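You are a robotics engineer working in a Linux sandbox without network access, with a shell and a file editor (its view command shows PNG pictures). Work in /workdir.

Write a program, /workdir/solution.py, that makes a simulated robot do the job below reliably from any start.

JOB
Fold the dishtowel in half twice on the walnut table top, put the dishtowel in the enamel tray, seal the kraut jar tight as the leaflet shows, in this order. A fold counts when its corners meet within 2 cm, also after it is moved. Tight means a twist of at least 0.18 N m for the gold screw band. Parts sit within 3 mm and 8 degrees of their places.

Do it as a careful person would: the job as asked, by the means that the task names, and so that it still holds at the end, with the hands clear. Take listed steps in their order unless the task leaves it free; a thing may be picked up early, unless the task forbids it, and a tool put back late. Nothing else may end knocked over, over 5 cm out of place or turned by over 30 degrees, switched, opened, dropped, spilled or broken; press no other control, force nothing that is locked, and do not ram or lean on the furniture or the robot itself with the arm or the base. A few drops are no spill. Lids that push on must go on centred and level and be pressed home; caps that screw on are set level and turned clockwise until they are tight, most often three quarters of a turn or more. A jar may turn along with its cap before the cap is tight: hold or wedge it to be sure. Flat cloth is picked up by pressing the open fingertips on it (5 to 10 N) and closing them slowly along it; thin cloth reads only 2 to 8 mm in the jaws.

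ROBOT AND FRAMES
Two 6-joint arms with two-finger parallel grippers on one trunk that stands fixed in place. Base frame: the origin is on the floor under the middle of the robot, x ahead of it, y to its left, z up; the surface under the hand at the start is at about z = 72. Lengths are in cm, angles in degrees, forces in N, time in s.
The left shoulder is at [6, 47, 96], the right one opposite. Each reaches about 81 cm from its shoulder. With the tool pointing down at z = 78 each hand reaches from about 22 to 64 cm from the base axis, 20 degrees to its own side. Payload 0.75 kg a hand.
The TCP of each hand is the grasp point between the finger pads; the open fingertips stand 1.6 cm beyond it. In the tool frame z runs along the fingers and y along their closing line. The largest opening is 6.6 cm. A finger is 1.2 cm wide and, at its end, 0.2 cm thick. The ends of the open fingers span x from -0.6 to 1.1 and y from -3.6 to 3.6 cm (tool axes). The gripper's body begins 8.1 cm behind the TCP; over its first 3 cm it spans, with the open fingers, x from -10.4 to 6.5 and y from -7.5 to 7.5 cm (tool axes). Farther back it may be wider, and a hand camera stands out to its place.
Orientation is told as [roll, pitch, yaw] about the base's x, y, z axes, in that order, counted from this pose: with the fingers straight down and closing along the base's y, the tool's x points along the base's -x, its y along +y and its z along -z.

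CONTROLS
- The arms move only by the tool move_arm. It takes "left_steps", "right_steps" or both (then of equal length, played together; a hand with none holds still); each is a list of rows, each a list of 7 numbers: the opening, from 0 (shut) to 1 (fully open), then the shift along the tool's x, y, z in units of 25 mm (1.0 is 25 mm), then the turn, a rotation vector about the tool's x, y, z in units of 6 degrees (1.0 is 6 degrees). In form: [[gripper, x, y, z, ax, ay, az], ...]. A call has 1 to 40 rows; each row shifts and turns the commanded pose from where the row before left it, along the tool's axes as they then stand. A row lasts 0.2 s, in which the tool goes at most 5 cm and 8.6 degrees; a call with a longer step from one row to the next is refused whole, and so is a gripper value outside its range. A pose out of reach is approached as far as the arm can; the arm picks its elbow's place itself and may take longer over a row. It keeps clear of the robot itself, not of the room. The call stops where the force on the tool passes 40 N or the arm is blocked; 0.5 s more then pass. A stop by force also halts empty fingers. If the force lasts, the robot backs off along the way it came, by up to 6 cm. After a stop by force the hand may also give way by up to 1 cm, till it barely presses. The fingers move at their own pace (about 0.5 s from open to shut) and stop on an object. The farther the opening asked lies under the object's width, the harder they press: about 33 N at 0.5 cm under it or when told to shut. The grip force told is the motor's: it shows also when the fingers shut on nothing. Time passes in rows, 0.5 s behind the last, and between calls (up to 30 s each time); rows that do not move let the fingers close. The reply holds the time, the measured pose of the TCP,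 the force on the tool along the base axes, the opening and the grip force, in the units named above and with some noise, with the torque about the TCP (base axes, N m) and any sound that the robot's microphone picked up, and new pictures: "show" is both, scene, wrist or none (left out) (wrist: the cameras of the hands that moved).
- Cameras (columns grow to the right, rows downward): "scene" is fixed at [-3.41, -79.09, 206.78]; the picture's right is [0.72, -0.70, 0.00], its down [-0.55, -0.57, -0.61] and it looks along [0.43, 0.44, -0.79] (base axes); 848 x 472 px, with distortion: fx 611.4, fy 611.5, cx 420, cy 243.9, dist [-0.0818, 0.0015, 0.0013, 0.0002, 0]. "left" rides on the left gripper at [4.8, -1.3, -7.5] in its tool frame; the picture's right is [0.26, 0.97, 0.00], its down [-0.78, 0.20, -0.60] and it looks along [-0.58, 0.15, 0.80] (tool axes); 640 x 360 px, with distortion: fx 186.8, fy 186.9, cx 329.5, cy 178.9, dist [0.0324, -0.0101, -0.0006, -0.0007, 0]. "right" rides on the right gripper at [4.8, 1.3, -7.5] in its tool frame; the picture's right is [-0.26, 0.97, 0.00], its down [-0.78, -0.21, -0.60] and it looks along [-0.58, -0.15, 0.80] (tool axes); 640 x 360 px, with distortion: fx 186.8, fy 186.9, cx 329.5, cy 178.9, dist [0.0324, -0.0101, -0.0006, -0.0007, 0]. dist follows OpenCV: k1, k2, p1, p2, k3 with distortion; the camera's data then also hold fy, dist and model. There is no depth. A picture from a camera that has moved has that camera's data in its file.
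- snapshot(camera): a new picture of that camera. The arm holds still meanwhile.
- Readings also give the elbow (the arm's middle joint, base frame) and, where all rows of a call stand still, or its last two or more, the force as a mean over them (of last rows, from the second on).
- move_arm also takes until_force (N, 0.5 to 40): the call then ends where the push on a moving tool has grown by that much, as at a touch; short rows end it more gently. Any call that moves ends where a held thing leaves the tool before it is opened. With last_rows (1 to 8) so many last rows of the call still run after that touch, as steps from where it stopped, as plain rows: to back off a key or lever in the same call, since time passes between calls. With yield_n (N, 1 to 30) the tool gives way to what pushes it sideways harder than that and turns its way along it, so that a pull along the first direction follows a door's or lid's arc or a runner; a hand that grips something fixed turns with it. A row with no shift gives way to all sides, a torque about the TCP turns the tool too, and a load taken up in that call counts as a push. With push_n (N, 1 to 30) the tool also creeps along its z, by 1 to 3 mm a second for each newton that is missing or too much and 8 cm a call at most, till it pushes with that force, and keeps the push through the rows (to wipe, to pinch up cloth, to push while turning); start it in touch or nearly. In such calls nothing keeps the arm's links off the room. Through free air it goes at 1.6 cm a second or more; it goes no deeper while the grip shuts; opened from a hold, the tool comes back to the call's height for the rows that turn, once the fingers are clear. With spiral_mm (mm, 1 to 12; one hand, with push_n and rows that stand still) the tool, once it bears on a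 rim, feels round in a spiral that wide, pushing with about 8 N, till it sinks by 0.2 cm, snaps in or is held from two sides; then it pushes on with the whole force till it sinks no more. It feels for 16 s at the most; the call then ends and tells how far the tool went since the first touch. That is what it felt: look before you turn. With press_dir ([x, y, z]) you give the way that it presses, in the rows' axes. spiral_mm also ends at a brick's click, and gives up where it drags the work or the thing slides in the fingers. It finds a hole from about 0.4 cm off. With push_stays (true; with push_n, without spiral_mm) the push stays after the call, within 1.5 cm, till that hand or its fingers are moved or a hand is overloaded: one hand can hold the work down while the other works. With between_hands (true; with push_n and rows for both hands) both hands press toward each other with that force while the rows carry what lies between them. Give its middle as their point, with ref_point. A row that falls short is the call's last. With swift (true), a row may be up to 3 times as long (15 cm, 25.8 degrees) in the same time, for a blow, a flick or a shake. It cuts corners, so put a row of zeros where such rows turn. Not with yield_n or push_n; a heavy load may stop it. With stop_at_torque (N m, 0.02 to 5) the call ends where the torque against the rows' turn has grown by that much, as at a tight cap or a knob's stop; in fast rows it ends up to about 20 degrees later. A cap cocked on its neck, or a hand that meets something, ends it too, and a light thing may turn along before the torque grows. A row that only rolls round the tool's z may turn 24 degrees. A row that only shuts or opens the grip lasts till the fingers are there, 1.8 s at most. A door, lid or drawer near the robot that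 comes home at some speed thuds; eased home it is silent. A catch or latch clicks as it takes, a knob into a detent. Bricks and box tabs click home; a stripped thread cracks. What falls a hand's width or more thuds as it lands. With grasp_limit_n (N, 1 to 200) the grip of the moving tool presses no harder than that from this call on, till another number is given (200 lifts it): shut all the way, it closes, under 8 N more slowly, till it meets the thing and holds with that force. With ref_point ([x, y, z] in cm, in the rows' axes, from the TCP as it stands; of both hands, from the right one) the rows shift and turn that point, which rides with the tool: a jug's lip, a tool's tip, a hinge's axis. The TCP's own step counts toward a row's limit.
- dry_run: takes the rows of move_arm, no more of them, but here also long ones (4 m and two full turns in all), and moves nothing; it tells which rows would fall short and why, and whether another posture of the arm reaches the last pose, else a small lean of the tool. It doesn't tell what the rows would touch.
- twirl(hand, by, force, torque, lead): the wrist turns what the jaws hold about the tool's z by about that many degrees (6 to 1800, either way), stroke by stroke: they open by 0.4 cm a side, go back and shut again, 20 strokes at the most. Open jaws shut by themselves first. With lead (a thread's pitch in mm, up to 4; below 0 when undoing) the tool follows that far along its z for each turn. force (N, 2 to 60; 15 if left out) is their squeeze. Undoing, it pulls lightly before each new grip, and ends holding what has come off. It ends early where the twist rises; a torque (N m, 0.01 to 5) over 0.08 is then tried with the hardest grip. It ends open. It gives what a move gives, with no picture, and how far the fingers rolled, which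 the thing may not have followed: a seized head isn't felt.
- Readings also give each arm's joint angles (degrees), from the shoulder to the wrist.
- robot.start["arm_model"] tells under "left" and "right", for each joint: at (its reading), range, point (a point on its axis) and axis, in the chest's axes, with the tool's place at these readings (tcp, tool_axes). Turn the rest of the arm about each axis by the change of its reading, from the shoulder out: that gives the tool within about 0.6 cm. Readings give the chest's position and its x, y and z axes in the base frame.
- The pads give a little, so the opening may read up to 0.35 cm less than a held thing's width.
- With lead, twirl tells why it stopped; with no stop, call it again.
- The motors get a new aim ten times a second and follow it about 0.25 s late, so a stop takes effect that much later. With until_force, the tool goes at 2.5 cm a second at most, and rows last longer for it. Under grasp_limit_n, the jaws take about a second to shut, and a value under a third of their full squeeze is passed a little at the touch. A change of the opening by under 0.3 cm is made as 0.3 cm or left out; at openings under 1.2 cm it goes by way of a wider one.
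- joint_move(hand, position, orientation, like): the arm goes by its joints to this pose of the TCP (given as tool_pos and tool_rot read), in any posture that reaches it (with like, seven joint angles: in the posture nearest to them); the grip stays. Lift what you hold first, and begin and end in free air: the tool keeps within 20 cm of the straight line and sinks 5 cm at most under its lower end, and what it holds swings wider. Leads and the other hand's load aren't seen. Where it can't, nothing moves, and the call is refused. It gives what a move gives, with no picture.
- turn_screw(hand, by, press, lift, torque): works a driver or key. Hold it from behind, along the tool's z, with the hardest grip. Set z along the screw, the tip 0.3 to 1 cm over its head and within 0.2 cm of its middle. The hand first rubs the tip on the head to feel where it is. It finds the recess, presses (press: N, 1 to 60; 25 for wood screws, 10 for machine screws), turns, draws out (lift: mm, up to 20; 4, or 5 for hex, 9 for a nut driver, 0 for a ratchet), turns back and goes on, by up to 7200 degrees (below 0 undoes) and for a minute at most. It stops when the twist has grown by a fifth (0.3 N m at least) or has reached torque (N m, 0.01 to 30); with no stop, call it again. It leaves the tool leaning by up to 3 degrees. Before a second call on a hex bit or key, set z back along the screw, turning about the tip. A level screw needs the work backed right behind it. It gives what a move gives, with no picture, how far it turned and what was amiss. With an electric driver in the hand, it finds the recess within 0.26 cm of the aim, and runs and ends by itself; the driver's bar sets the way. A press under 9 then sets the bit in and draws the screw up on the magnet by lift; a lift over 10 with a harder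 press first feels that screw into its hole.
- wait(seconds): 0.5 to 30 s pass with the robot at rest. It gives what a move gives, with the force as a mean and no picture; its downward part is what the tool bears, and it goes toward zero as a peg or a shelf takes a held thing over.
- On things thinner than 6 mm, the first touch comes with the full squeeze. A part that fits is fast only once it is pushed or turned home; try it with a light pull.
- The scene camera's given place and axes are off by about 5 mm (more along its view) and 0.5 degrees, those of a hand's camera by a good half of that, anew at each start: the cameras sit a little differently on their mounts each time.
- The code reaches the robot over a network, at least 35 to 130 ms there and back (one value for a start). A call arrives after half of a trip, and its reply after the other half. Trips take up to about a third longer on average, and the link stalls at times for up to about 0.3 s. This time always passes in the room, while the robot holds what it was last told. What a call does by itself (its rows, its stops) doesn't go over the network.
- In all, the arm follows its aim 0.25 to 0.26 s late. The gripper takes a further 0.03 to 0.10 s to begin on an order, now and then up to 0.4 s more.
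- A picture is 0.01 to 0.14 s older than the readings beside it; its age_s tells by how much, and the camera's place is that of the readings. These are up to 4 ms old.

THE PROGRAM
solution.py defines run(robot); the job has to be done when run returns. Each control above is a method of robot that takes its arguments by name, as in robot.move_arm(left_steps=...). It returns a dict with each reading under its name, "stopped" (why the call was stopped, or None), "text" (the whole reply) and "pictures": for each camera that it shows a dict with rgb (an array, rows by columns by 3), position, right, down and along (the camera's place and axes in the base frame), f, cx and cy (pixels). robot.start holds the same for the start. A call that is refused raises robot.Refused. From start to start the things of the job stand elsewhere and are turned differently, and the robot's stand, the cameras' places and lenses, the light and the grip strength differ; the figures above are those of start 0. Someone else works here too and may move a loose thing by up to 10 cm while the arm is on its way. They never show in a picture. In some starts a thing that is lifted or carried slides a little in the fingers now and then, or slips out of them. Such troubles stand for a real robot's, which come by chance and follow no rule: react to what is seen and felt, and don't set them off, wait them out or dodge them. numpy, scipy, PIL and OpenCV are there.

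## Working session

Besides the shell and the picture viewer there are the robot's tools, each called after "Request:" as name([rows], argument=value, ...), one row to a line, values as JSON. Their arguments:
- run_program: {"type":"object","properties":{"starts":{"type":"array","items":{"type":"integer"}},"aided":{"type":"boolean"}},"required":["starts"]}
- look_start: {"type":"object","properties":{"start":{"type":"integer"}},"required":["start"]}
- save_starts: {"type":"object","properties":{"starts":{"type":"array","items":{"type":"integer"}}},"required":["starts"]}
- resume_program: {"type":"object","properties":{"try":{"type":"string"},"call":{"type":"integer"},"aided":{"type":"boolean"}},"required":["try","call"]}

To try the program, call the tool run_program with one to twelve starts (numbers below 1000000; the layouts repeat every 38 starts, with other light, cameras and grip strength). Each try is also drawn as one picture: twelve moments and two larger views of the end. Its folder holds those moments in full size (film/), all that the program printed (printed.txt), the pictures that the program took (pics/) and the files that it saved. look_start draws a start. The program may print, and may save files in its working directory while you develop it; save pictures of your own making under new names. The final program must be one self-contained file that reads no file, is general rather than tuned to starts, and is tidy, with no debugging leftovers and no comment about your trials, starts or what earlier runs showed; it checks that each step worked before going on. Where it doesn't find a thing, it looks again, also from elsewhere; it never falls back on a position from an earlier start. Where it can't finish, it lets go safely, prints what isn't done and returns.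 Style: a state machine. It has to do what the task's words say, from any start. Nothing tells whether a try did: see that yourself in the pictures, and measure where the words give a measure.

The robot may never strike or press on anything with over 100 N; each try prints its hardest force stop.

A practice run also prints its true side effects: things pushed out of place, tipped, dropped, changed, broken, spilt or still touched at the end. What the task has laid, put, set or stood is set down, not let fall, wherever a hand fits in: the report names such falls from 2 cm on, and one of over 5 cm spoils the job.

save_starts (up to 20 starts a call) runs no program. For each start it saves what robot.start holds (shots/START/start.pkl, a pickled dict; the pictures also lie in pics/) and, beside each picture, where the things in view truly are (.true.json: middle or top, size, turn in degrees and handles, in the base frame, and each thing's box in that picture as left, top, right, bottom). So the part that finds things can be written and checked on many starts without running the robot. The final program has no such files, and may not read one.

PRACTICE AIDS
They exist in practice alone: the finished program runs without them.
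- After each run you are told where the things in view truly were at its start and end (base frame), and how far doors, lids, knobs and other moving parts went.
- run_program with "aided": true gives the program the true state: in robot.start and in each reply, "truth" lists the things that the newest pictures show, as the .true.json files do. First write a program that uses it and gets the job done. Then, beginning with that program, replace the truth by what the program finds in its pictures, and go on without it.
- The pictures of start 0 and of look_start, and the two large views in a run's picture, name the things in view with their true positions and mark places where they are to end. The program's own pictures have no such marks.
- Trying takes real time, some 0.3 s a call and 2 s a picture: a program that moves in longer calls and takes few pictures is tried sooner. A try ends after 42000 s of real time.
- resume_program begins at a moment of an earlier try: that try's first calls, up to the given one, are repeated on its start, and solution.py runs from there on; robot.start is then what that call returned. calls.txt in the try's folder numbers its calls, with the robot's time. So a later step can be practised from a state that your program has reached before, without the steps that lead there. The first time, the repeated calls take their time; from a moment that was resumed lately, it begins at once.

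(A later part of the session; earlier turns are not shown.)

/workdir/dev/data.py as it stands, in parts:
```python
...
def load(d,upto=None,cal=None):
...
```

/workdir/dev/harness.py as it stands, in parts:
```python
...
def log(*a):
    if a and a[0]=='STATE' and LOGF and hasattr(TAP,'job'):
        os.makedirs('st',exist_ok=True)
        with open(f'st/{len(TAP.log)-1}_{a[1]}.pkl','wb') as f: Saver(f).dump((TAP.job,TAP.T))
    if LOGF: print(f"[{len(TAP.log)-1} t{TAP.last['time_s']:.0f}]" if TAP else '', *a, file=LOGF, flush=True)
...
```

Request:
run_program(starts=[24,49,51,69,32,36,11,12,30,70,107,71], aided=true)

```text
start 24: the program ran to its end; ended at 814 s after 440 calls; force stops 1, the hardest at 40 N; side effects: none; picture: runs/051_start24/film.png
truly, at the start (base frame, cm): dishtowel middle [50.9, -0.1, 72.1], its own corners [[35.7, 20.8, 72.1], [35.7, -19.4, 72.1], [65.5, -20.4, 72.1], [65.4, 19.9, 72.1]], 100% lying open; walnut table top top [64.0, 2.0, 72.0], turned -90.0 degrees; kraut jar middle [57.4, 29.1, 77.7], turned -82.0 degrees; stoneware pickle weight middle [37.3, 36.4, 73.0], turned 159.0 degrees; orange jar gasket middle [66.4, 43.7, 74.4], turned -84.0 degrees; white airlock lid middle [47.9, 32.2, 73.0], turned -179.0 degrees; black rubber bung middle [47.3, 52.5, 72.9], turned -145.0 degrees; clear airlock chamber middle [67.5, 28.4, 74.5], turned 75.0 degrees; green airlock bell middle [55.9, 56.1, 73.5], turned 124.0 degrees; gold screw band middle [43.6, 45.1, 72.9], turned -137.0 degrees; red airlock cap middle [42.2, 25.6, 72.8], turned -172.0 degrees; airlock parts board middle [60.4, 43.2, 73.5], turned -84.0 degrees
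truly, at the end (base frame, cm): dishtowel middle [56.0, -36.9, 72.8], its own corners [[43.5, -36.1, 72.5], [44.4, -36.4, 72.8], [44.3, -36.3, 72.9], [44.9, -36.9, 72.5]], 27% lying open; walnut table top top [64.0, 2.0, 72.0], turned -90.0 degrees; enamel tray top [56.5, -37.2, 72.4], turned -106.0 degrees; kraut jar middle [39.3, 11.9, 77.7], turned 175.0 degrees; white airlock lid middle [39.3, 11.9, 84.1], turned 57.0 degrees; black rubber bung middle [39.2, 11.9, 85.0], turned 173.0 degrees; clear airlock chamber middle [39.3, 11.9, 86.8], turned 67.0 degrees; gold screw band middle [39.3, 11.9, 83.3], turned 14.0 degrees; red airlock cap middle [39.3, 11.9, 89.5], turned 178.0 degrees; enamel tray middle [56.5, -37.2, 73.2], turned -106.0 degrees; airlock parts board middle [60.4, 43.2, 73.5], turned -84.0 degrees
insert: the chamber does not go in
The job is done.

start 49: the program ran to its end; ended at 849 s after 451 calls; force stops 3, the hardest at 40 N; side effects: none; picture: runs/051_start49/film.png
truly, at the start (base frame, cm): dishtowel middle [40.9, -5.1, 72.1], its own corners [[25.7, 15.8, 72.1], [25.7, -24.4, 72.1], [55.5, -25.4, 72.1], [55.4, 14.9, 72.1]], 100% lying open; walnut table top top [54.0, -3.0, 72.0], turned -90.0 degrees; enamel tray top [53.4, -42.0, 72.4], turned -64.0 degrees; kraut jar middle [50.2, 23.0, 77.7], turned -82.0 degrees; stoneware pickle weight middle [34.5, 34.6, 73.0], turned -134.0 degrees; orange jar gasket middle [59.2, 39.2, 74.4], turned -124.0 degrees; white airlock lid middle [30.5, 24.7, 73.0], turned 24.0 degrees; black rubber bung middle [32.7, 16.5, 72.9], turned 171.0 degrees; clear airlock chamber middle [44.3, 17.7, 73.6], turned 1.0 degrees; green airlock bell middle [60.6, 24.2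, 73.5], turned -45.0 degrees; gold screw band middle [36.4, 43.7, 72.9], turned 162.0 degrees; red airlock cap middle [37.3, 21.2, 72.8], turned 2.0 degrees
truly, at the end (base frame, cm): dishtowel middle [49.9, -43.3, 72.8], its own corners [[39.6, -37.0, 72.6], [39.6, -37.8, 72.9], [39.7, -38.0, 73.0], [40.1, -37.9, 72.5]], 28% lying open; walnut table top top [54.0, -3.0, 72.0], turned -90.0 degrees; enamel tray top [53.4, -42.0, 72.4], turned -64.0 degrees; kraut jar middle [34.5, 7.4, 77.7], turned 169.0 degrees; white airlock lid middle [34.5, 7.4, 84.1], turned -92.0 degrees; clear airlock chamber middle [34.5, 7.4, 86.8], turned 110.0 degrees; gold screw band middle [34.5, 7.4, 83.3], turned -62.0 degrees; red airlock cap middle [34.5, 7.4, 89.5], turned 2.0 degrees; enamel tray middle [53.4, -42.0, 73.2], turned -64.0 degrees; airlock parts board middle [54.2, 42.5, 73.5], turned -124.0 degrees
jar: a move was cut short: stopped in row 17 (left hand): the force on the tool passed its limit at 40 N (the readings are from after the stop); the commanded pose is now the measured one
The job is done.

start 51: the program ran to its end; ended at 941 s after 486 calls; force stops 3, the hardest at 51 N; side effects: none; picture: runs/051_start51/film.png
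truly, at the start (base frame, cm): dishtowel middle [41.0, -5.1, 72.1], its own corners [[25.7, 15.8, 72.1], [25.8, -24.4, 72.1], [55.5, -25.4, 72.1], [55.4, 14.9, 72.1]], 100% lying open; walnut table top top [54.0, -3.0, 72.0], turned -90.0 degrees; enamel tray top [46.4, -44.2, 72.4], turned -101.0 degrees; kraut jar middle [50.3, 21.0, 77.7], turned -96.0 degrees; stoneware pickle weight middle [53.9, 29.7, 73.0], turned -98.0 degrees; orange jar gasket middle [62.3, 44.4, 74.4], turned -69.0 degrees; white airlock lid middle [38.5, 21.5, 73.0], turned -90.0 degrees; black rubber bung middle [42.5, 16.4, 72.9], turned 11.0 degrees; clear airlock chamber middle [36.3, 45.3, 74.5], turned -61.0 degrees; green airlock bell middle [23.6, 38.3, 73.5], turned -63.0 degrees; gold screw band middle [28.8, 21.1, 72.9], turned -162.0 degrees; red airlock cap middle [37.4, 34.6, 72.8], turned -117.0 degrees; airlock parts board middle [56.7, 42.3, 73.5], turned -69.0 degrees
truly, at the end (base frame, cm): dishtowel middle [47.2, -51.5, 74.6], its own corners [[46.7, -36.5, 72.5], [39.3, -47.7, 74.1], [44.3, -43.6, 72.5], [45.8, -38.9, 72.5]], 31% lying open; walnut table top top [54.0, -3.0, 72.0], turned -90.0 degrees; enamel tray top [46.4, -44.2, 72.4], turned -101.0 degrees; kraut jar middle [34.1, 7.6, 77.7], turned 149.0 degrees; white airlock lid middle [34.1, 7.6, 84.1], turned 145.0 degrees; black rubber bung middle [34.1, 7.6, 85.0], turned -18.0 degrees; clear airlock chamber middle [34.1, 7.6, 86.8], turned -90.0 degrees; gold screw band middle [34.1, 7.6, 83.3], turned 14.0 degrees; red airlock cap middle [34.1, 7.6, 89.5], turned -135.0 degrees; enamel tray middle [46.4, -44.2, 73.2], turned -101.0 degrees; airlock parts board middle [56.7, 42.3, 73.5], turned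 -69.0 degrees
take_end: the strip's end is not in the fingers
take_end_again: the strip's end is not in the fingers
take_end_again: a move was cut short: right hand out of reach, approached as far as the arm can
take_end_again: a move was cut short: right hand out of reach, approached as far as the arm can
take_end_again: the strip's end is not in the fingers
take_end_again: a move was cut short: right hand out of reach, approached as far as the arm can
fetch: a move was cut short: left hand out of reach, approached as far as the arm can
fetch: a move was cut short: left hand out of reach, approached as far as the arm can
The job is done.

start 69: the program ran to its end; ended at 820 s after 426 calls; force stops 1, the hardest at 40 N; side effects: none; picture: runs/051_start69/film.png
truly, at the start (base frame, cm): dishtowel middle [46.9, -4.8, 72.1], its own corners [[31.3, 15.9, 72.1], [32.0, -24.3, 72.1], [61.7, -24.8, 72.1], [58.8, 12.5, 76.3]], 100% lying open; walnut table top top [54.0, -3.0, 72.0], turned -90.0 degrees; enamel tray top [49.8, -41.6, 72.4], turned -109.0 degrees; kraut jar middle [49.2, 20.0, 77.7], turned 87.0 degrees; stoneware pickle weight middle [42.2, 32.9, 73.0], turned 162.0 degrees; orange jar gasket middle [62.5, 43.9, 74.4], turned -75.0 degrees; white airlock lid middle [37.5, 20.1, 73.0], turned 149.0 degrees; black rubber bung middle [55.7, 46.0, 73.9], turned 24.0 degrees; clear airlock chamber middle [29.0, 42.9, 74.5], turned -123.0 degrees; green airlock bell middle [58.7, 13.5, 73.5], turned 43.0 degrees; gold screw band middle [28.0, 27.0, 72.9], turned 46.0 degrees; red airlock cap middle [26.7, 40.4, 72.8], turned 17.0 degrees; airlock parts board middle [56.8, 42.3, 73.5], turned -75.0 degrees; kraut jar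 leaflet middle [75.3, 11.8, 85.3], turned -96.0 degrees
truly, at the end (base frame, cm): dishtowel middle [50.0, -42.1, 72.8], its own corners [[37.6, -40.4, 72.6], [38.3, -40.8, 72.8], [38.4, -40.8, 73.0], [38.9, -41.3, 72.5]], 27% lying open; walnut table top top [54.0, -3.0, 72.0], turned -90.0 degrees; enamel tray top [49.8, -41.6, 72.4], turned -109.0 degrees; kraut jar middle [34.2, 6.0, 77.7], turned -26.0 degrees; white airlock lid middle [34.2, 6.0, 84.1], turned 31.0 degrees; clear airlock chamber middle [34.2, 6.1, 86.8], turned -156.0 degrees; gold screw band middle [34.2, 6.0, 83.3], turned -146.0 degrees; red airlock cap middle [34.2, 6.1, 89.5], turned -13.0 degrees; enamel tray middle [49.8, -41.6, 73.2], turned -109.0 degrees; airlock parts board middle [56.7, 42.2, 73.5], turned -75.0 degrees
The job is done.

start 32: the program ran to its end; ended at 949 s after 493 calls; force stops 2, the hardest at 42 N; side effects: none; picture: runs/051_start32/film.png
truly, at the start (base frame, cm): dishtowel middle [46.0, -10.1, 72.1], its own corners [[30.7, 10.8, 72.1], [30.8, -29.4, 72.1], [60.5, -30.4, 72.1], [60.4, 9.9, 72.1]], 100% lying open; walnut table top top [59.0, -8.0, 72.0], turned -90.0 degrees; enamel tray top [54.0, -47.5, 72.4], turned -115.0 degrees; kraut jar middle [60.0, 19.7, 77.7], turned -23.0 degrees; stoneware pickle weight middle [36.5, 30.6, 73.0], turned 77.0 degrees; orange jar gasket middle [56.5, 33.0, 74.4], turned -90.0 degrees; white airlock lid middle [49.0, 16.5, 73.0], turned 51.0 degrees; black rubber bung middle [51.9, 9.1, 73.1], turned -147.0 degrees; clear airlock chamber middle [26.5, 20.0, 74.5], turned 13.0 degrees; green airlock bell middle [32.2, 12.4, 73.5], turned -176.0 degrees; gold screw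 band middle [29.5, 28.0, 72.9], turned 8.0 degrees; red airlock cap middle [56.1, 43.7, 72.8], turned -49.0 degrees; airlock parts board middle [50.5, 33.0, 73.5], turned -90.0 degrees
truly, at the end (base frame, cm): dishtowel middle [52.3, -46.6, 73.0], its own corners [[41.1, -44.2, 72.5], [41.6, -43.2, 73.6], [41.9, -42.6, 74.2], [41.2, -45.0, 72.8]], 27% lying open; walnut table top top [59.0, -8.0, 72.0], turned -90.0 degrees; enamel tray top [54.0, -47.5, 72.4], turned -115.0 degrees; kraut jar middle [32.3, 5.1, 77.7], turned -133.0 degrees; stoneware pickle weight middle [32.3, 5.1, 82.2], turned -71.0 degrees; white airlock lid middle [32.2, 5.1, 84.1], turned -69.0 degrees; black rubber bung middle [32.2, 5.1, 85.0], turned -175.0 degrees; clear airlock chamber middle [32.2, 5.0, 86.8], turned 22.0 degrees; gold screw band middle [32.3, 5.1, 83.3], turned 160.0 degrees; red airlock cap middle [32.2, 5.0, 89.5], turned -91.0 degrees; airlock parts board middle [50.5, 33.0, 73.5], turned -90.0 degrees; enamel tray middle [54.0, -47.5, 73.2], turned -115.0 degrees
fetch: the band is no longer there
insert: the chamber does not go in
The job is done.

start 36: the program ran to its end; ended at 812 s after 414 calls; force stops 2, the hardest at 40 N; side effects: none; picture: runs/051_start36/film.png
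truly, at the start (base frame, cm): dishtowel middle [41.6, -1.0, 72.1], its own corners [[27.0, 20.3, 72.1], [25.9, -19.9, 72.1], [55.6, -21.7, 72.1], [56.6, 18.5, 72.1]], 100% lying open; walnut table top top [59.0, 2.0, 72.0], turned -90.0 degrees; enamel tray top [55.2, -40.1, 72.4], turned -87.0 degrees; kraut jar middle [57.5, 25.7, 77.7], turned -79.0 degrees; stoneware pickle weight middle [29.1, 37.5, 73.0], turned -173.0 degrees; orange jar gasket middle [56.5, 43.0, 74.4], turned -90.0 degrees; white airlock lid middle [45.9, 31.3, 73.0], turned -60.0 degrees; black rubber bung middle [56.3, 35.7, 72.9], turned 96.0 degrees; clear airlock chamber middle [45.8, 50.2, 74.5], turned 42.0 degrees; green airlock bell middle [37.9, 25.7, 73.5], turned -92.0 degrees; gold screw band middle [30.1, 27.7, 72.9], turned 44.0 degrees; red airlock cap middle [71.9, 36.5, 72.8], turned 149.0 degrees; airlock parts board middle [50.5, 43.0, 73.5], turned -90.0 degrees; kraut jar leaflet middle [75.8, -2.3, 85.3], turned -91.0 degrees
truly, at the end (base frame, cm): dishtowel middle [52.3, -40.9, 72.8], its own corners [[45.6, -30.4, 72.5], [45.8, -31.2, 72.9], [46.0, -31.1, 73.0], [45.3, -32.0, 72.5]], 27% lying open; walnut table top top [59.0, 2.0, 72.0], turned -90.0 degrees; enamel tray top [55.2, -40.1, 72.4], turned -87.0 degrees; kraut jar middle [41.5, 14.0, 77.7], turned 176.0 degrees; white airlock lid middle [41.5, 14.0, 84.1], turned 179.0 degrees; clear airlock chamber middle [41.4, 14.0, 86.8], turned 5.0 degrees; gold screw band middle [41.5, 14.0, 83.3], turned -127.0 degrees; red airlock cap middle [41.4, 14.0, 89.5], turned 99.0 degrees; airlock parts board middle [50.5, 43.0, 73.5], turned -90.0 degrees; enamel tray middle [55.2, -40.1, 73.2], turned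 -87.0 degrees
The job is done.

start 11: the program ran to its end; ended at 794 s after 420 calls; force stops 2, the hardest at 45 N; side effects: none; picture: runs/051_start11/film.png
truly, at the start (base frame, cm): dishtowel middle [40.9, -5.1, 72.1], its own corners [[25.7, 15.8, 72.1], [25.7, -24.4, 72.1], [55.5, -25.4, 72.1], [55.4, 14.9, 72.1]], 100% lying open; walnut table top top [54.0, -3.0, 72.0], turned -90.0 degrees; enamel tray top [53.4, -42.0, 72.4], turned -64.0 degrees; kraut jar middle [50.2, 23.0, 77.7], turned -82.0 degrees; stoneware pickle weight middle [34.5, 34.6, 73.0], turned -134.0 degrees; orange jar gasket middle [59.2, 39.2, 74.4], turned -124.0 degrees; white airlock lid middle [30.5, 24.7, 73.0], turned 24.0 degrees; black rubber bung middle [32.7, 16.5, 72.9], turned 171.0 degrees; clear airlock chamber middle [44.3, 17.7, 73.6], turned 1.0 degrees; green airlock bell middle [60.6, 24.2, 73.5], turned -45.0 degrees; gold screw band middle [36.4, 43.7, 72.9], turned 162.0 degrees; red airlock cap middle [37.3, 21.2, 72.8], turned 2.0 degrees; kraut jar leaflet middle [74.2, -0.6, 85.3], turned -94.0 degrees; airlock parts board middle [54.3, 42.5, 73.5], turned -124.0 degrees
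truly, at the end (base frame, cm): dishtowel middle [50.5, -44.3, 72.8], its own corners [[40.1, -37.9, 72.6], [39.4, -40.1, 72.7], [39.3, -40.2, 72.9], [40.9, -38.7, 72.5]], 28% lying open; walnut table top top [54.0, -3.0, 72.0], turned -90.0 degrees; enamel tray top [53.4, -42.0, 72.4], turned -64.0 degrees; kraut jar middle [34.3, 7.6, 77.7], turned 170.0 degrees; white airlock lid middle [34.3, 7.6, 84.1], turned -83.0 degrees; black rubber bung middle [34.3, 7.7, 85.0], turned -145.0 degrees; clear airlock chamber middle [34.2, 7.7, 86.8], turned 113.0 degrees; gold screw band middle [34.3, 7.6, 83.3], turned -58.0 degrees; red airlock cap middle [34.2, 7.7, 89.5], turned -3.0 degrees; enamel tray middle [53.4, -42.0, 73.2], turned -64.0 degrees; airlock parts board middle [54.3, 42.5, 73.5], turned -124.0 degrees
The job is done.

start 12: the program ran to its end; ended at 774 s after 402 calls; force stops 2, the hardest at 46 N; side effects: none; picture: runs/051_start12/film.png
truly, at the start (base frame, cm): dishtowel middle [40.9, 4.9, 72.1], its own corners [[25.7, 25.8, 72.1], [25.7, -14.4, 72.1], [55.5, -15.4, 72.1], [55.4, 24.9, 72.1]], 100% lying open; walnut table top top [54.0, 7.0, 72.0], turned -90.0 degrees; enamel tray top [45.3, -34.2, 72.4], turned -120.0 degrees; kraut jar middle [48.6, 31.0, 77.7], turned -4.0 degrees; stoneware pickle weight middle [30.5, 57.3, 73.0], turned 89.0 degrees; orange jar gasket middle [52.1, 44.0, 74.4], turned -97.0 degrees; white airlock lid middle [37.9, 32.3, 73.0], turned -7.0 degrees; black rubber bung middle [60.6, 49.9, 72.9], turned 85.0 degrees; clear airlock chamber middle [45.2, 57.0, 74.5], turned -122.0 degrees; green airlock bell middle [29.3, 32.3, 73.5], turned -46.0 degrees; gold screw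 band middle [29.5, 41.3, 72.9], turned 29.0 degrees; red airlock cap middle [26.6, 49.4, 72.8], turned -20.0 degrees; airlock parts board middle [46.1, 44.8, 73.5], turned -97.0 degrees; kraut jar leaflet middle [67.4, 15.8, 85.3], turned -91.0 degrees; enamel tray middle [45.3, -34.2, 73.2], turned -120.0 degrees
truly, at the end (base frame, cm): dishtowel middle [44.0, -33.2, 72.8], its own corners [[31.9, -31.4, 72.7], [32.6, -31.0, 73.0], [32.7, -31.1, 73.1], [32.6, -32.1, 72.5]], 28% lying open; walnut table top top [54.0, 7.0, 72.0], turned -90.0 degrees; enamel tray top [45.3, -34.2, 72.4], turned -120.0 degrees; kraut jar middle [38.4, 17.7, 77.7], turned -156.0 degrees; white airlock lid middle [38.4, 17.8, 84.1], turned -176.0 degrees; black rubber bung middle [38.4, 17.8, 85.0], turned 46.0 degrees; clear airlock chamber middle [38.4, 17.8, 86.8], turned -165.0 degrees; gold screw band middle [38.4, 17.7, 83.3], turned 143.0 degrees; red airlock cap middle [38.4, 17.8, 89.5], turned -57.0 degrees; enamel tray middle [45.3, -34.2, 73.2], turned -120.0 degrees; airlock parts board middle [46.1, 44.8, 73.5], turned -97.0 degrees; kraut jar leaflet middle [67.4, 15.8, 85.3], turned -91.0 degrees
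The job is done.

start 30: the program ran to its end; ended at 908 s after 463 calls; force stops 2, the hardest at 43 N; side effects: none; picture: runs/051_start30/film.png
truly, at the start (base frame, cm): dishtowel middle [45.9, -0.1, 72.1], its own corners [[30.7, 20.8, 72.1], [30.7, -19.4, 72.1], [60.5, -20.4, 72.1], [60.4, 19.9, 72.1]], 100% lying open; walnut table top top [59.0, 2.0, 72.0], turned -90.0 degrees; enamel tray top [42.4, -36.7, 72.4], turned -108.0 degrees; kraut jar middle [53.3, 25.4, 77.7], turned 175.0 degrees; stoneware pickle weight middle [35.1, 41.9, 73.0], turned 59.0 degrees; orange jar gasket middle [56.0, 44.6, 74.4], turned -117.0 degrees; white airlock lid middle [70.7, 37.8, 73.0], turned 44.0 degrees; black rubber bung middle [29.6, 39.5, 72.9], turned 33.0 degrees; clear airlock chamber middle [40.6, 22.0, 74.5], turned -18.0 degrees; green airlock bell middle [45.7, 24.4, 73.5], turned 174.0 degrees; gold screw band middle [32.5, 27.9, 72.9], turned -28.0 degrees; red airlock cap middle [40.5, 28.7, 72.8], turned 157.0 degrees; airlock parts board middle [50.7, 47.3, 73.5], turned -117.0 degrees; enamel tray middle [42.4, -36.7, 73.2], turned -108.0 degrees
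truly, at the end (base frame, cm): dishtowel middle [40.7, -36.8, 73.1], its own corners [[39.0, -24.6, 72.5], [39.1, -26.0, 72.9], [40.0, -25.7, 73.1], [38.3, -25.7, 72.5]], 26% lying open; walnut table top top [59.0, 2.0, 72.0], turned -90.0 degrees; enamel tray top [42.4, -36.7, 72.4], turned -108.0 degrees; kraut jar middle [36.9, 9.6, 77.7], turned 79.0 degrees; white airlock lid middle [36.9, 9.6, 84.1], turned -65.0 degrees; black rubber bung middle [36.9, 9.7, 85.0], turned 2.0 degrees; clear airlock chamber middle [36.9, 9.7, 86.8], turned 165.0 degrees; gold screw band middle [36.9, 9.6, 83.3], turned 169.0 degrees; red airlock cap middle [36.9, 9.7, 89.5], turned 144.0 degrees; enamel tray middle [42.4, -36.7, 73.2], turned -108.0 degrees; airlock parts board middle [50.7, 47.3, 73.5], turned -117.0 degrees
The job is done.

start 70: the program ran to its end; ended at 825 s after 382 calls; force stops 1, the hardest at 40 N; side effects: none; picture: runs/051_start70/film.png
truly, at the start (base frame, cm): dishtowel middle [45.9, -10.1, 72.1], its own corners [[30.7, 10.8, 72.1], [30.7, -29.4, 72.1], [60.5, -30.4, 72.1], [60.4, 9.9, 72.1]], 100% lying open; walnut table top top [59.0, -8.0, 72.0], turned -90.0 degrees; enamel tray top [53.9, -47.5, 72.4], turned -115.0 degrees; kraut jar middle [60.0, 19.7, 77.7], turned -23.0 degrees; stoneware pickle weight middle [36.5, 30.6, 73.0], turned 77.0 degrees; orange jar gasket middle [56.5, 33.0, 74.4], turned -90.0 degrees; white airlock lid middle [49.0, 16.5, 73.0], turned 51.0 degrees; black rubber bung middle [51.9, 9.1, 73.1], turned -147.0 degrees; clear airlock chamber middle [26.5, 20.0, 74.5], turned 13.0 degrees; green airlock bell middle [32.2, 12.4, 73.5], turned -176.0 degrees; gold screw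 band middle [29.6, 28.0, 72.9], turned 8.0 degrees; red airlock cap middle [56.1, 43.7, 72.8], turned -49.0 degrees; airlock parts board middle [50.5, 33.0, 73.5], turned -90.0 degrees
truly, at the end (base frame, cm): dishtowel middle [53.4, -47.1, 72.9], its own corners [[41.3, -44.9, 72.5], [41.8, -45.0, 72.8], [41.9, -45.1, 73.0], [42.5, -46.4, 72.5]], 27% lying open; walnut table top top [59.0, -8.0, 72.0], turned -90.0 degrees; enamel tray top [53.9, -47.5, 72.4], turned -115.0 degrees; kraut jar middle [36.4, -2.8, 76.0], turned -170.0 degrees; white airlock lid middle [37.5, -9.1, 76.0], turned -170.0 degrees; black rubber bung middle [37.8, -10.6, 75.9], turned -168.0 degrees; clear airlock chamber middle [26.5, 20.0, 74.5], turned 13.0 degrees; green airlock bell middle [35.4, 17.5, 73.5], turned 157.0 degrees; gold screw band middle [37.4, -8.3, 76.0], turned -170.0 degrees; red airlock cap middle [56.1, 43.7, 72.8], turned -49.0 degrees; airlock parts board middle [50.5, 33.0, 73.5], turned -90.0 degrees; enamel tray middle [53.9, -47.5, 73.2], turned -115.0 degrees
insert: the band does not go in
finish: the jar is not to be found
fetch: the bung is no longer there
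fetch: the bung is no longer there
fetch: the bung is no longer there
fetch: the bung is no longer there
fetch: the bung is no longer there
Not done: seal the jar

start 107: the program ran to its end; ended at 913 s after 503 calls; force stops 2, the hardest at 40 N; side effects: none; picture: runs/051_start107/film.png
truly, at the start (base frame, cm): dishtowel middle [46.9, -4.8, 72.1], its own corners [[31.3, 15.9, 72.1], [32.0, -24.3, 72.1], [61.7, -24.8, 72.1], [58.8, 12.5, 76.3]], 100% lying open; walnut table top top [54.0, -3.0, 72.0], turned -90.0 degrees; enamel tray top [49.8, -41.6, 72.4], turned -109.0 degrees; kraut jar middle [49.2, 20.0, 77.7], turned 87.0 degrees; stoneware pickle weight middle [42.2, 32.9, 73.0], turned 162.0 degrees; orange jar gasket middle [62.5, 43.9, 74.4], turned -75.0 degrees; white airlock lid middle [37.5, 20.1, 73.0], turned 149.0 degrees; black rubber bung middle [55.7, 46.0, 73.9], turned 24.0 degrees; clear airlock chamber middle [29.0, 42.9, 74.5], turned -123.0 degrees; green airlock bell middle [58.7, 13.5, 73.5], turned 43.0 degrees; gold screw band middle [28.0, 27.0, 72.9], turned 46.0 degrees; red airlock cap middle [26.7, 40.4, 72.8], turned 17.0 degrees; airlock parts board middle [56.8, 42.3, 73.5], turned -75.0 degrees; kraut jar leaflet middle [75.3, 11.8, 85.3], turned -96.0 degrees
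truly, at the end (base frame, cm): dishtowel middle [49.0, -41.9, 72.8], its own corners [[36.6, -40.6, 72.5], [37.2, -41.1, 72.8], [37.3, -41.3, 73.0], [38.0, -41.8, 72.5]], 28% lying open; walnut table top top [54.0, -3.0, 72.0], turned -90.0 degrees; enamel tray top [49.8, -41.6, 72.4], turned -109.0 degrees; kraut jar middle [33.9, 6.4, 77.7], turned -24.0 degrees; white airlock lid middle [33.9, 6.4, 84.1], turned 35.0 degrees; clear airlock chamber middle [33.8, 6.4, 86.8], turned -173.0 degrees; gold screw band middle [33.9, 6.4, 83.3], turned -147.0 degrees; red airlock cap middle [33.8, 6.4, 89.5], turned -11.0 degrees; enamel tray middle [49.8, -41.6, 73.2], turned -109.0 degrees; airlock parts board middle [56.8, 42.3, 73.5], turned -75.0 degrees
insert: the chamber does not go in
The job is done.

start 71: the program ran to its end; ended at 1084 s after 580 calls; force stops 1, the hardest at 40 N; side effects: none; picture: runs/051_start71/film.png
truly, at the start (base frame, cm): dishtowel middle [49.9, -0.8, 72.1], its own corners [[35.3, 20.5, 72.1], [34.2, -19.7, 72.1], [63.7, -21.6, 72.1], [65.0, 18.7, 72.1]], 100% lying open; walnut table top top [59.0, 2.0, 72.0], turned -90.0 degrees; enamel tray top [59.0, -36.5, 72.4], turned -113.0 degrees; kraut jar middle [55.0, 26.0, 77.7], turned -90.0 degrees; stoneware pickle weight middle [64.6, 31.3, 73.0], turned -39.0 degrees; orange jar gasket middle [58.9, 46.0, 74.4], turned -91.0 degrees; white airlock lid middle [25.4, 29.9, 73.0], turned 60.0 degrees; black rubber bung middle [65.3, 39.3, 72.9], turned 103.0 degrees; clear airlock chamber middle [54.5, 35.3, 74.5], turned 10.0 degrees; green airlock bell middle [40.5, 40.7, 73.5], turned 116.0 degrees; gold screw band middle [65.3, 21.7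, 72.9], turned -86.0 degrees; red airlock cap middle [43.6, 25.1, 72.8], turned 80.0 degrees; airlock parts board middle [52.9, 46.1, 73.5], turned -91.0 degrees
truly, at the end (base frame, cm): dishtowel middle [56.4, -35.3, 73.1], its own corners [[45.5, -35.1, 72.5], [45.8, -34.4, 72.7], [45.9, -34.1, 73.2], [45.6, -35.2, 72.6]], 25% lying open; walnut table top top [59.0, 2.0, 72.0], turned -90.0 degrees; enamel tray top [59.0, -36.5, 72.4], turned -113.0 degrees; kraut jar middle [39.8, 11.7, 77.7], turned 158.0 degrees; stoneware pickle weight middle [39.7, 11.8, 82.2], turned 26.0 degrees; white airlock lid middle [39.7, 11.7, 84.1], turned -71.0 degrees; black rubber bung middle [39.7, 11.6, 85.1], turned 78.0 degrees; clear airlock chamber middle [39.6, 11.4, 86.9], turned -33.0 degrees; green airlock bell middle [39.6, 11.2, 88.3], turned 62.0 degrees; gold screw band middle [39.8, 11.7, 83.3], turned -97.0 degrees; red airlock cap middle [43.6, 25.1, 72.8], turned 80.0 degrees; enamel tray middle [59.0, -36.5, 73.2], turned -113.0 degrees; kraut jar leaflet middle [80.4, 14.3, 85.3], turned -91.0 degrees; airlock parts board middle [52.9, 46.1, 73.5], turned -91.0 degrees
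make_room: there is no way to move the band
make_room: there is no way to move the band
insert: the bung does not go in
insert: the bung does not go in
finish: the bung does not sit right
insert: the chamber does not go in
insert: the bell does not go in
finish: the bell does not sit right
fetch: the bell is not in the fingers
fetch: the bell is not in the fingers
fetch: the bell is not in the fingers
fetch: the bell is not in the fingers
Not done: seal the jar
```

```bash
cd /workdir; python3 dev/fa.py 051 2>&1 | tail -14; grep -h "corner \[" runs/051_start*/log.txt | cut -c1-50 | tr '\n' '|'; echo; grep -n "TROUBLE\|STOP" runs/051_start70/log.txt | cut -c1-200
```

```text
051 11  laid L [1.4 0.3] R [1.1 0.4] grip R [0.5 0.3] cor ['-1.2', '3.'] lerr ['-0.36', '0.12'] | pk L [1.4 0.2] R [-0.4  0.2] flap [-0.2  0.3] 1.4 | end [-1.2  1.8] 2.5
051 12  laid L [1.6 0.2] R [0.9 0.5] grip R [0.3 0.3] cor ['-0.2', '3.2'] lerr ['-0.19', '0.32'] | pk L [1.6 0.2] R [-0.1  0.3] flap [ 0.  -0.8] 1.8 | end [ 0.2 -0.8] 1.2
051 24  laid L [1.4 0.1] R [1.1 0.2] grip R [0.9 0.1] cor ['-1.2', '3.2'] lerr ['-0.53', '0.76'] | pk L [1.4 0. ] R [-0.5  0.3] flap [-0.2 -0.2] 1.4 | end [-0.  -0.2] 1.6
051 30  laid L [ 1.5 -0.3] R [1.3 0.5] grip R [0.8 0.3] cor ['-0.5', '3.3'] lerr ['-0.28', '-0.05'] | pk L [1.6 0. ] R [-0.6  0.4] flap [-0.5 -0.7] 2.3 | end [-0.4 -1.1] 1.8
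051 32  laid L [ 1.8 -0.4] R [1.5 1.3] grip R [0.6 0.5] cor ['-0.', '3.'] lerr ['0.52', '-0.1'] | pk L [ 1.8 -0.2] R [-0.5  0.7] flap [ 0.8 -1.4] 3.0 | end [ 0.7 -1.6] 2.9
051 36  laid L [ 1.5 -0.2] R [1.  0.3] grip R [0.6 0.3] cor ['-1.1', '3.2'] lerr ['-0.12', '-0.66'] | pk L [ 1.4 -0.4] R [-0.4  0.4] flap [ 0.2 -0.7] 1.6 | end [ 0.  -0.4] 1.6
051 49  laid L [1.6 0.2] R [1.  0.5] grip R [0.8 0.4] cor ['-1.2', '3.2'] lerr ['-0.3', '0.06'] | pk L [1.6 0.2] R [-0.2  0.5] flap [0.  0.4] 1.5 | end [-0.3  0.4] 1.1
051 69  laid L [1.8 0.4] R [1.1 0.7] grip R [0.6 0.3] cor ['-0.6', '3.1'] lerr ['0.04', '0.66'] | pk L [1.8 0.4] R [-0.3  0.2] flap [0.2 0.1] 1.7 | end [-0.  -0.1] 1.6
051 70  laid L [ 1.9 -0.5] R [1.5 1. ] grip R [0.8 0.5] cor ['-0.7', '2.9'] lerr ['0.51', '-0.32'] | pk L [ 2.  -0.4] R [-0.9  0.7] flap [ 1.  -0.6] 2.6 | end [ 0.4 -0.4] 1.9
051 71  laid L [1.2 0.1] R [1.1 0.3] grip R [0.5 0.2] cor ['-0.8', '2.9'] lerr ['-0.43', '-0.04'] | pk L [1.2 0. ] R [-0.3  0.1] flap [ 0.4 -0.6] 1.6 | end [ 0.4 -0.8] 1.3
051 107 laid L [1.7 0.2] R [1.3 1.1] grip R [0.6 0.4] cor ['-0.7', '3.1'] lerr ['0.19', '0.52'] | pk L [ 1.8 -0. ] R [-0.7  0.4] flap [ 0.4 -0.1] 1.8 | end [0. 0.] 1.8
[48 t166] corner [-0.9  4.7]|[50 t168] corner [-0.7  3.1]|[59 t179] corner [-1.2  3. ]|[42 t154] corner [-0.7  4.1]|[44 t155] corner [-0.2  3.2]|[42 t148] corner [-1.2  3.2]|[43 t151] corner [-0.8  5.6]|[45 t152] corner [-0.5  3.3]|[67 t196] corner [-1.  4.]|[69 t198] corner [-0.1  3.6]|[71 t199] corner [-0.  3.]|[42 t158] corner [-1.1  3.2]|[63 t184] corner [-1.2  3.2]|[62 t182] corner [1.1 6.8]|[64 t183] corner [1.6 6.2]|[73 t209] corner [1.4 6.8]|[75 t211] corner [2.4 6.6]|[84 t236] corner [1.5 6.7]|[86 t238] corner [2.5 6.6]|[95 t256] corner [1.4 6.7]|[97 t258] corner [2.3 6.6]|[106 t277] corner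 [1.1 6.9]|[108 t279] corner [2.  6.7]|[117 t298] corner [1.6 6.7]|[119 t300] corner [2.6 6.6]|[50 t168] corner [-0.8  4.6]|[52 t170] corner [-0.6  3.1]|[65 t197] corner [-0.8  3.9]|[67 t198] corner [-0.7  2.9]|[50 t167] corner [-0.9  3.8]|[52 t168] corner [-0.8  2.9]|
157:[254 t584] TROUBLE insert the band does not go in 
218:[355 t753]    STOP stopped in row 12 (left hand): the force on the tool passed its limit at 40 N (the readings are from after the stop); the commanded pose is now the me
221:[374 t809] TROUBLE finish the jar is not to be found 
226:[376 t816] TROUBLE fetch the bung is no longer there 
231:[377 t818] TROUBLE fetch the bung is no longer there 
236:[378 t820] TROUBLE fetch the bung is no longer there 
241:[379 t821] TROUBLE fetch the bung is no longer there 
246:[380 t822] TROUBLE fetch the bung is no longer there 
```

```bash
cd /workdir; awk '/inspected band/{f=1} f' runs/051_start70/log.txt | cut -c1-175 | head -120
```

```text
[229 t525] inspected band [29.4 28.4 73. ] lean 0 m1.09 err [-0.17  0.44  0.11] T0
[230 t530] low look band [29.5 28.5 72.9] lean 0 m1.06 err [-0.08  0.52  0.01] T0
[235 t536] at grasp 0.07 [-0.03 -0.04  2.35] [-3.9  1.  -1.7]
[236 t537] gripped 5.72
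[237 t539] load [-0.03 -0.    2.34] [ 0.01 -0.   -1.  ] merit 0.88 w 5.72 band [29.4 28.6 74.5] lean 1 m0.88 err [-0.02  0.45 -0.02] T0
[238 t543] STATE line_up
[241 t546] side [-0.1   0.    0.42] 0.52
[241 t546] still there [-0. -0.  0.] 0.35 [ 0.   -0.    0.09]
[241 t546] load [ 0.   -0.04  2.26] [ 0. -0. -1.] merit 0.72 w 5.72 band [31.7  5.6 86. ] lean 0 m0.72 err [ 0.02  0.65 -0.  ] T1
[246 t553] STATE insert
[246 t553] over [-0.02 -0.    0.31] [-2.4  3.3 -2.5] [-0.3 -0.1] z12.3 T1
[247 t555] down [ 0.05 -0.02  0.02] [-1.54  1.46  2.74] [-0.2 -0.1] z11.8 T4
[248 t559] stir 0.25 [ 0.08  0.11 -0.03] [-0.2  2.1  2.6] [-0.2  0. ] z11.8 T4
[249 t563] stir 0.33 [ 0.16 -0.03 -0.07] [0.3 0.9 0.4] [-0.1 -0.1] z11.8 T3
[250 t567] stir 0.40 [-0.01  0.06 -0.07] [-1.   2.4  0.5] [-0.2  0. ] z12.0 T1
[251 t572] stir 0.47 [-0.01  0.06 -0.11] [-3.7  5.8 -1. ] [-0.2  0. ] z11.9 T1
[252 t576] stir 0.55 [ 0.06 -0.09 -0.11] [ 1.8 -1.4  0.6] [ 0.  -0.2] z11.9 T2
[253 t580] stir 0.62 [-0.06  0.15 -0.12] [1.  0.2 1.7] [-0.1  0. ] z11.8 T3
[254 t584] stir 0.70 [-0.04 -0.13 -0.16] [ 4.8 -5.1  3.2] [-0.1 -0.2] z11.8 T3
[254 t584] TROUBLE insert the band does not go in 
[254 t584] STATE regain_part
[255 t586] STATE line_up
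[259 t595] locate [-0.04 -0.11  0.  ] 0.54 jar [31.8  5.3 77.8] lean 1 m0.00 err [0.06 0.39 0.13] T0
[262 t600] side [-0.08  0.    0.35] 0.52
[262 t600] still there [-0.    0.15  0.  ] 0.29 [ 0.02 -0.   -0.06]
[262 t600] load [ 0.03 -0.04  2.25] [ 0. -0. -1.] merit 0.71 w 5.62 band [31.7  5.2 85.9] lean 0 m0.71 err [-0.    0.69  0.04] T1
[267 t607] STATE insert
[267 t607] over [-0.   -0.02  0.38] [-6.7  8.7 -4.1] [-0.2 -0.2] z12.4 T0
[268 t609] down [ 0.06 -0.07 -0.19] [  6.75 -11.52   6.13] [-0.1 -0.3] z11.8 T2
[269 t613] stir 0.25 [-0.02  0.14 -0.35] [ 2.5 -1.8  1. ] [-0.1 -0.1] z11.6 T3
[270 t615] sunk [ 0.07  0.09 -1.03] [ 3.89 -7.62  6.4 ] [0. 0.] z11.0 T3
[270 t615] STATE screw
[272 t618] twist 60 6 91 11.5 5.62 0.05 0.05 13.1 25.0 -25.0 [-0.1  0. ] z10.9 T0
[274 t620] twist 119 6 31 11.39 5.62 -0.02 -0.02 11.2 -35.0 -25.0 [-0.1  0. ] z10.9 T0
[276 t622] twist 178 6 -29 11.3 5.62 0.05 0.05 14.6 -95.0 -25.0 [0. 0.] z10.8 T0
[278 t625] twist 238 6 -89 11.19 5.62 0.07 0.07 14.9 -155.0 -25.0 [0. 0.] z10.7 T0
[280 t627] twist 298 6 -149 11.1 5.62 -0.01 -0.01 15.9 145.0 -25.0 [0. 0.] z10.7 T0
[284 t632] let go [0. 0.] z10.7 T0
[284 t632] STATE screw
[286 t637] low look band [31.6  5.3 83.7] lean 0 m0.96 err [-0.05  0.51  0.11] T0
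[289 t642] at grasp 0.04 [-0.04 -0.01  2.41] [-1.   1.8 -2.1]
[290 t643] gripped 5.74
[292 t645] twist 357 6 92 11.31 5.72 0.05 0.05 13.1 86.0 -26.0 [0. 0.] z10.6 T0
[294 t648] twist 416 6 32 11.02 5.66 0.01 0.01 15.7 29.0 -26.0 [0. 0.] z10.5 T0
[296 t650] twist 476 6 -28 10.81 5.64 -0.08 -0.08 11.6 -30.0 -26.0 [0. 0.] z10.5 T0
[298 t653] twist 535 6 -88 10.74 5.64 0.06 0.06 12.1 -90.0 -26.0 [0. 0.] z10.4 T0
[300 t655] twist 594 6 -148 10.65 5.64 0.24 0.24 13.8 -147.0 -73.0 [0. 0.] z10.4 T0
[304 t660] let go [0. 0.] z10.4 T0
[304 t660] STATE screw
[306 t665] low look band [31.8  5.4 83.4] lean 0 m0.93 err [-0.03  0.48  0.14] T0
[309 t669] at grasp 0.05 [-0.01  0.04  2.39] [ 0.9 -1.2 -1. ]
[310 t670] gripped 5.74
[312 t674] twist 653 6 93 10.69 5.62 0.34 0.34 12.8 162.0 -123.0 [0. 0.] z10.4 T0
[316 t679] let go [0. 0.] z10.4 T0
[316 t679] STATE finish
[320 t686] locate [-0.11 -0.11  0.  ] 0.52 jar [32.   5.4 77.8] lean 1 m0.00 err [0.08 0.42 0.13] T0
[321 t686] side [ 0.01 -0.01  0.41] 0.33
[321 t686] examined [0.01 0.06 0.01] band [31.9  5.5 83.5] lean 1 m0.87 err [-0.01  0.49  0.16] T0 [0. 0.] z10.4 T0
[321 t686] STATE fetch
[324 t696] inspected bung [46.7 43.9 72.9] lean 0 m0.81 err [-0.27  0.59  0.05] T0
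[325 t700] low look bung [46.8 43.9 72.9] lean 0 m0.85 err [-0.25  0.63  0.01] T0
[330 t707] at grasp 0.07 [0.   0.06 2.71] [ 4.8 -0.2 -1.9]
[331 t709] gripped 1.65
[332 t711] load [-0.01 -0.01  2.71] [ 0. -0. -1.] merit 0.6 w 1.6 bung [46.8 44.  74.8] lean 0 m0.60 err [-0.28  0.56 -0.05] T0
[333 t715] STATE line_up
[336 t719] side [ 0.03 -0.02  0.51] 0.37
[336 t719] still there [-0. -0.  0.] 0.44 [ 0.02 -0.01  0.1 ]
[336 t719] load [ 0.01 -0.01  2.67] [ 0. -0. -1.] merit 0.42 w 1.6 bung [31.9  5.3 87.3] lean 0 m0.42 err [0.04 0.54 0.14] T0
[339 t723] STATE insert
[339 t723] over [0.01 0.01 0.29] [-4.3  5.7 -3.4] [ 0.  -0.1] z13.3 T0
[340 t724] down [ 0.06 -0.09 -0.18] [ 5.73 -8.53  6.56] [ 0.  -0.1] z12.9 T1
[341 t728] stir 0.25 [ 0.02 -0.   -0.2 ] [ 2.7 -3.8  1.5] [ 0.  -0.1] z12.9 T1
[342 t730] sunk [ 0.05 -0.04 -0.25] [-1.39  0.52  6.18] [ 0.  -0.1] z12.8 T1
[343 t734] stir 0.33 [ 0.09 -0.06 -0.38] [ 0.4 -1.3  4.2] [ 0.  -0.1] z12.7 T1
[344 t736] sunk [ 0.09 -0.04 -0.38] [-4.29  5.77 -0.38] [ 0.  -0.1] z12.7 T1
[348 t740] let go [ 0.  -0.1] z12.7 T1
[348 t740] STATE finish
[352 t748] locate [-0.04  0.02  0.  ] 0.55 jar [31.9  5.4 77.8] lean 1 m0.00 err [0.04 0.44 0.13] T0
[353 t748] side [-0.05 -0.01  0.49] 0.34
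[353 t748] examined [ 0.06 -0.05  0.69] bung [31.9  5.4 85.9] lean 0 m0.81 err [0.03 0.47 0.2 ] T1 [ 0.  -0.1] z12.7 T1
[355 t753]    STOP stopped in row 12 (left hand): the force on the tool passed its limit at 40 N (the readings are from after the stop); the commanded pose is now the me
[355 t753] push 22 [-0.15  0.05 -0.67] [  7.94 -16.54  31.91] [0. 0.] z12.6 T4
[360 t761] locate [ 3.1  -2.88  0.  ] 0.03 jar [35.   2.6 77.8] lean 1 m0.00 err [-1.36  5.37  1.83] T90
[374 t809] TROUBLE finish the jar is not to be found 
[374 t809] STATE redo_part
[374 t809] STATE fetch
[375 t811] inspected bung [35.   2.5 85.9] lean 0 m0.00 err [-2.77 13.1  10.  ] T95
[376 t816] low look bung [34.8  2.9 85.9] lean 0 m0.05 err [-3.01 13.45 10.  ] T95
[376 t816] TROUBLE fetch the bung is no longer there 
[376 t816] STATE regain_part
[376 t816] STATE fetch
[376 t816] inspected bung [35.   2.5 85.9] lean 0 m0.00 err [-2.77 13.1  10.  ] T95
[377 t818] low look bung [34.2  2.7 85.9] lean 0 m0.09 err [-3.57 13.26 10.  ] T95
[377 t818] TROUBLE fetch the bung is no longer there 
[377 t818] STATE regain_part
[377 t818] STATE fetch
[377 t818] inspected bung [35.   2.5 85.9] lean 0 m0.00 err [-2.77 13.1  10.  ] T95
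[378 t820] low look bung [34.2  2.7 85.9] lean 0 m0.10 err [-3.57 13.27 10.  ] T95
[378 t820] TROUBLE fetch the bung is no longer there 
[378 t820] STATE regain_part
[378 t820] STATE fetch
[378 t820] inspected bung [35.   2.5 85.9] lean 0 m0.00 err [-2.77 13.1  10.  ] T95
[379 t821] low look bung [34.2  2.8 85.9] lean 0 m0.06 err [-3.59 13.45 10.  ] T95
[379 t821] TROUBLE fetch the bung is no longer there 
[379 t821] STATE regain_part
[379 t821] STATE fetch
[379 t821] inspected bung [35.   2.5 85.9] lean 0 m0.00 err [-2.77 13.1  10.  ] T95
[380 t822] low look bung [34.2  2.7 85.9] lean 0 m0.09 err [-3.59 13.28 10.  ] T95
[380 t822] TROUBLE fetch the bung is no longer there 
[380 t822] STATE give_up
```

```bash
cd /workdir; cat > dev/calls.py <<'E'
import pickle,sys,numpy as np
np.set_printoptions(precision=2,suppress=True,linewidth=220)
d='/workdir/runs/'+sys.argv[1]; L=pickle.load(open(d+'/log.pkl','rb')); a,b=int(sys.argv[2]),int(sys.argv[3]); names=sys.argv[4].split(',') if len(sys.argv)>4 else []
side=sys.argv[5] if len(sys.argv)>5 else 'left'
for i in range(a,b+1):
    n,k,r,_=L[i]; T={t['name']:t for t in r.get('truth') or []}
    rows=k.get(side+'_steps')
    print(i,n,len(rows) if rows else '', 'op',round(rows[-1][0]*6.6,2) if rows else '',r.get(side+'_tool_pos'),r.get(side+'_tool_rot'),'F',r.get(side+'_wrist_force'),'w',r.get(side+'_gripper_width'),r.get(side+'_grip_force'),r.get('heard') or '',[(t['centre'],t['tilt']) for m in names for nm,t in T.items() if m in nm and 'leaflet' not in nm])
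E
python3 dev/calls.py 051_start70 353 360 bung,kraut; grep -h "push 2\|push 3" runs/051_start*/log.txt runs/036_start*/log.txt | cut -c1-120
```

```text
353 snapshot  op  None None F None w None None  [([31.9, 4.9, 85.7], 1), ([31.9, 5.0, 77.7], 0)]
354 move_arm 5 op 1.1 [31.5, 4.73, 89.84] [-3.0, 3.2, 0.4] F [3.5, -5.7, -1.0] w 4.54 0.0  [([31.9, 4.9, 85.7], 1), ([31.9, 5.0, 77.7], 0)]
355 move_arm 12 op 1.1 [31.46, 4.82, 86.98] [-2.8, 3.5, 0.9] F [-3.5, 3.3, -1.5] w 1.77 7.9  [([31.9, 5.0, 85.7], 4), ([31.9, 5.0, 77.7], 0)]
356 move_arm 5 op 1.1 [31.5, 5.04, 90.89] [-2.3, 3.6, 0.6] F [-0.6, -1.1, -14.7] w 1.56 10.0  [([32.0, 5.2, 89.5], 3), ([32.0, 5.1, 81.6], 1)]
357 move_arm 3 op 6.6 [31.66, 4.88, 92.49] [-3.5, 3.0, 0.5] F [-0.1, -0.6, -1.4] w 6.59 0.1  [([37.0, -10.7, 76.0], 95), ([35.6, -3.0, 76.1], 90)]
358 move_arm 9 op 6.6 [31.69, 4.84, 92.53] [3.5, -3.0, -178.8] F [0.3, 1.0, -1.9] w 6.59 0.1  [([37.8, -10.6, 75.9], 95), ([36.4, -2.8, 76.0], 90)]
359 snapshot  op  None None F None w None None  [([37.8, -10.6, 75.9], 95), ([36.4, -2.8, 76.0], 90)]
360 move_arm 9 op 6.6 [31.65, 4.8, 92.53] [-3.7, 2.9, -0.4] F [4.6, -8.1, 1.8] w 6.59 0.0  [([37.8, -10.6, 75.9], 95), ([36.4, -2.8, 76.0], 90)]
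[307 t625] push 22 [-0.1   0.09  0.2 ] [ 3.4 -3.8  3.8] [0. 0.] z12.0 T0
[495 t899] push 22 [-0.01 -0.07  0.28] [ 1.9 -4.3  2.6] [-0.1  0. ] z16.7 T0
[304 t608] push 22 [-0.1   0.11 -0.11] [ 7.11 -9.04 38.32] [0.  0.1] z12.0 T0
[412 t780] push 22 [0.03 0.01 0.23] [ 3.1 -3.8  3.3] [-0.1  0.1] z16.6 T1
[290 t587] push 22 [-0.19  0.22  0.1 ] [-0.2  1.5  5.9] [0.  0.1] z12.1 T0
[394 t759] push 22 [0.01 0.12 0.32] [-5.   3.3 -1.8] [0.  0.1] z16.7 T1
[286 t575] push 22 [-0.26  0.24 -0.09] [-1.76  3.25 30.58] [-0.1  0. ] z12.1 T0
[432 t800] push 22 [ 0.17 -0.    0.37] [-0.6  0.4  1.7] [-0.1  0. ] z16.7 T0
[314 t648] push 22 [0.07 0.02 0.01] [ 5.66 -5.64 40.77] [0. 0.] z12.0 T0
[455 t894] push 22 [ 0.11 -0.01  0.23] [ 3.  -4.   3.9] [0.  0.1] z16.7 T0
[345 t712] push 22 [0.05 0.14 0.09] [  5.36 -10.77  38.54] [-0.1  0. ] z12.0 T0
[485 t934] push 22 [ 0.03 -0.12  0.26] [ 4.3 -7.   5.4] [-0.1 -0.1] z16.7 T0
[290 t598] push 22 [0.02 0.08 0.24] [-1.5  1.6  4.2] [0. 0.] z12.0 T0
[406 t798] push 22 [-0.08 -0.06  0.4 ] [-0.9  0.9  0.8] [-0.1  0. ] z16.7 T0
[336 t656] push 22 [-0.15  0.15  0.  ] [  8.77 -11.5   39.48] [0. 0.] z12.0 T0
[443 t836] push 22 [0.14 0.05 0.22] [ 3.3 -3.1  3.3] [-0.1  0. ] z16.7 T0
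[365 t718] push 22 [0.05 0.09 0.18] [  6.91 -10.5   39.21] [0. 0.] z12.0 T0
[478 t926] push 22 [-0.02  0.01  0.28] [ 3.  -4.1  3. ] [-0.1  0. ] z16.7 T0
[312 t629] push 22 [-0.02  0.12 -0.19] [ 4.83 -7.5  35.14] [-0.1  0.1] z11.9 T0
[418 t806] push 22 [0.03 0.06 0.04] [ 3.6 -5.4  5.8] [0.  0.1] z16.7 T0
[355 t753] push 22 [-0.15  0.05 -0.67] [  7.94 -16.54  31.91] [0. 0.] z12.6 T4
[420 t833] push 22 [-0.38  0.14  0.01] [ 1.7 -2.4  4.8] [-0.1  0. ] z12.2 T1
[329 t686] push 22 [-0.01  0.05  0.1 ] [ 5.47 -9.57 35.32] [0.  0.1] z12.0 T0
[470 t950] push 22 [0.01 0.05 0.26] [-0.1  0.7  1.3] [-0.1  0.1] z16.7 T0
[294 t578] push 22 [-0.11  0.19  0.14] [-0.8 -0.6  3.9] [-0.1  0.1] z12.1 T0
[398 t756] push 22 [-0.07  0.04  0.33] [ 1.1 -2.5  3.7] [0.  0.1] z16.7 T0
[366 t678] push 22 [-0.22  0.09  0.11] [ 3.22 -3.44 40.34] [0. 0.] z12.1 T1
[486 t881] push 22 [0.14 0.04 0.22] [ 4.5 -5.4  6.2] [-0.1  0. ] z16.7 T0
[325 t651] push 22 [-0.03 -0.06  0.13] [  7.73 -10.09  38.6 ] [0. 0.] z12.0 T0
[421 t814] push 22 [-0.01  0.08  0.39] [ 3.  -6.2  2.6] [0. 0.] z16.7 T0
[322 t674] push 22 [-0.14  0.1  -0.02] [ 9.19 -7.22 38.82] [ 0.  -0.1] z12.0 T0
[418 t840] push 22 [-0.07  0.06  0.16] [-3.6  3.1 -0.5] [-0.1  0. ] z16.7 T0
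[404 t757] push 22 [-0.15  0.18  0.09] [ 9.01 -8.75 38.64] [0. 0.] z12.0 T0
[507 t929] push 22 [ 0.16 -0.05  0.24] [-2.3  1.7  1.6] [0. 0.] z16.7 T0
[343 t684] push 22 [0.23 0.3  0.27] [ 8.47 -7.64 35.1 ] [-0.1  0. ] z12.2 T0
[447 t856] push 22 [ 0.01 -0.03  0.24] [-1.9  2.   1.5] [-0.1  0. ] z16.7 T0
```

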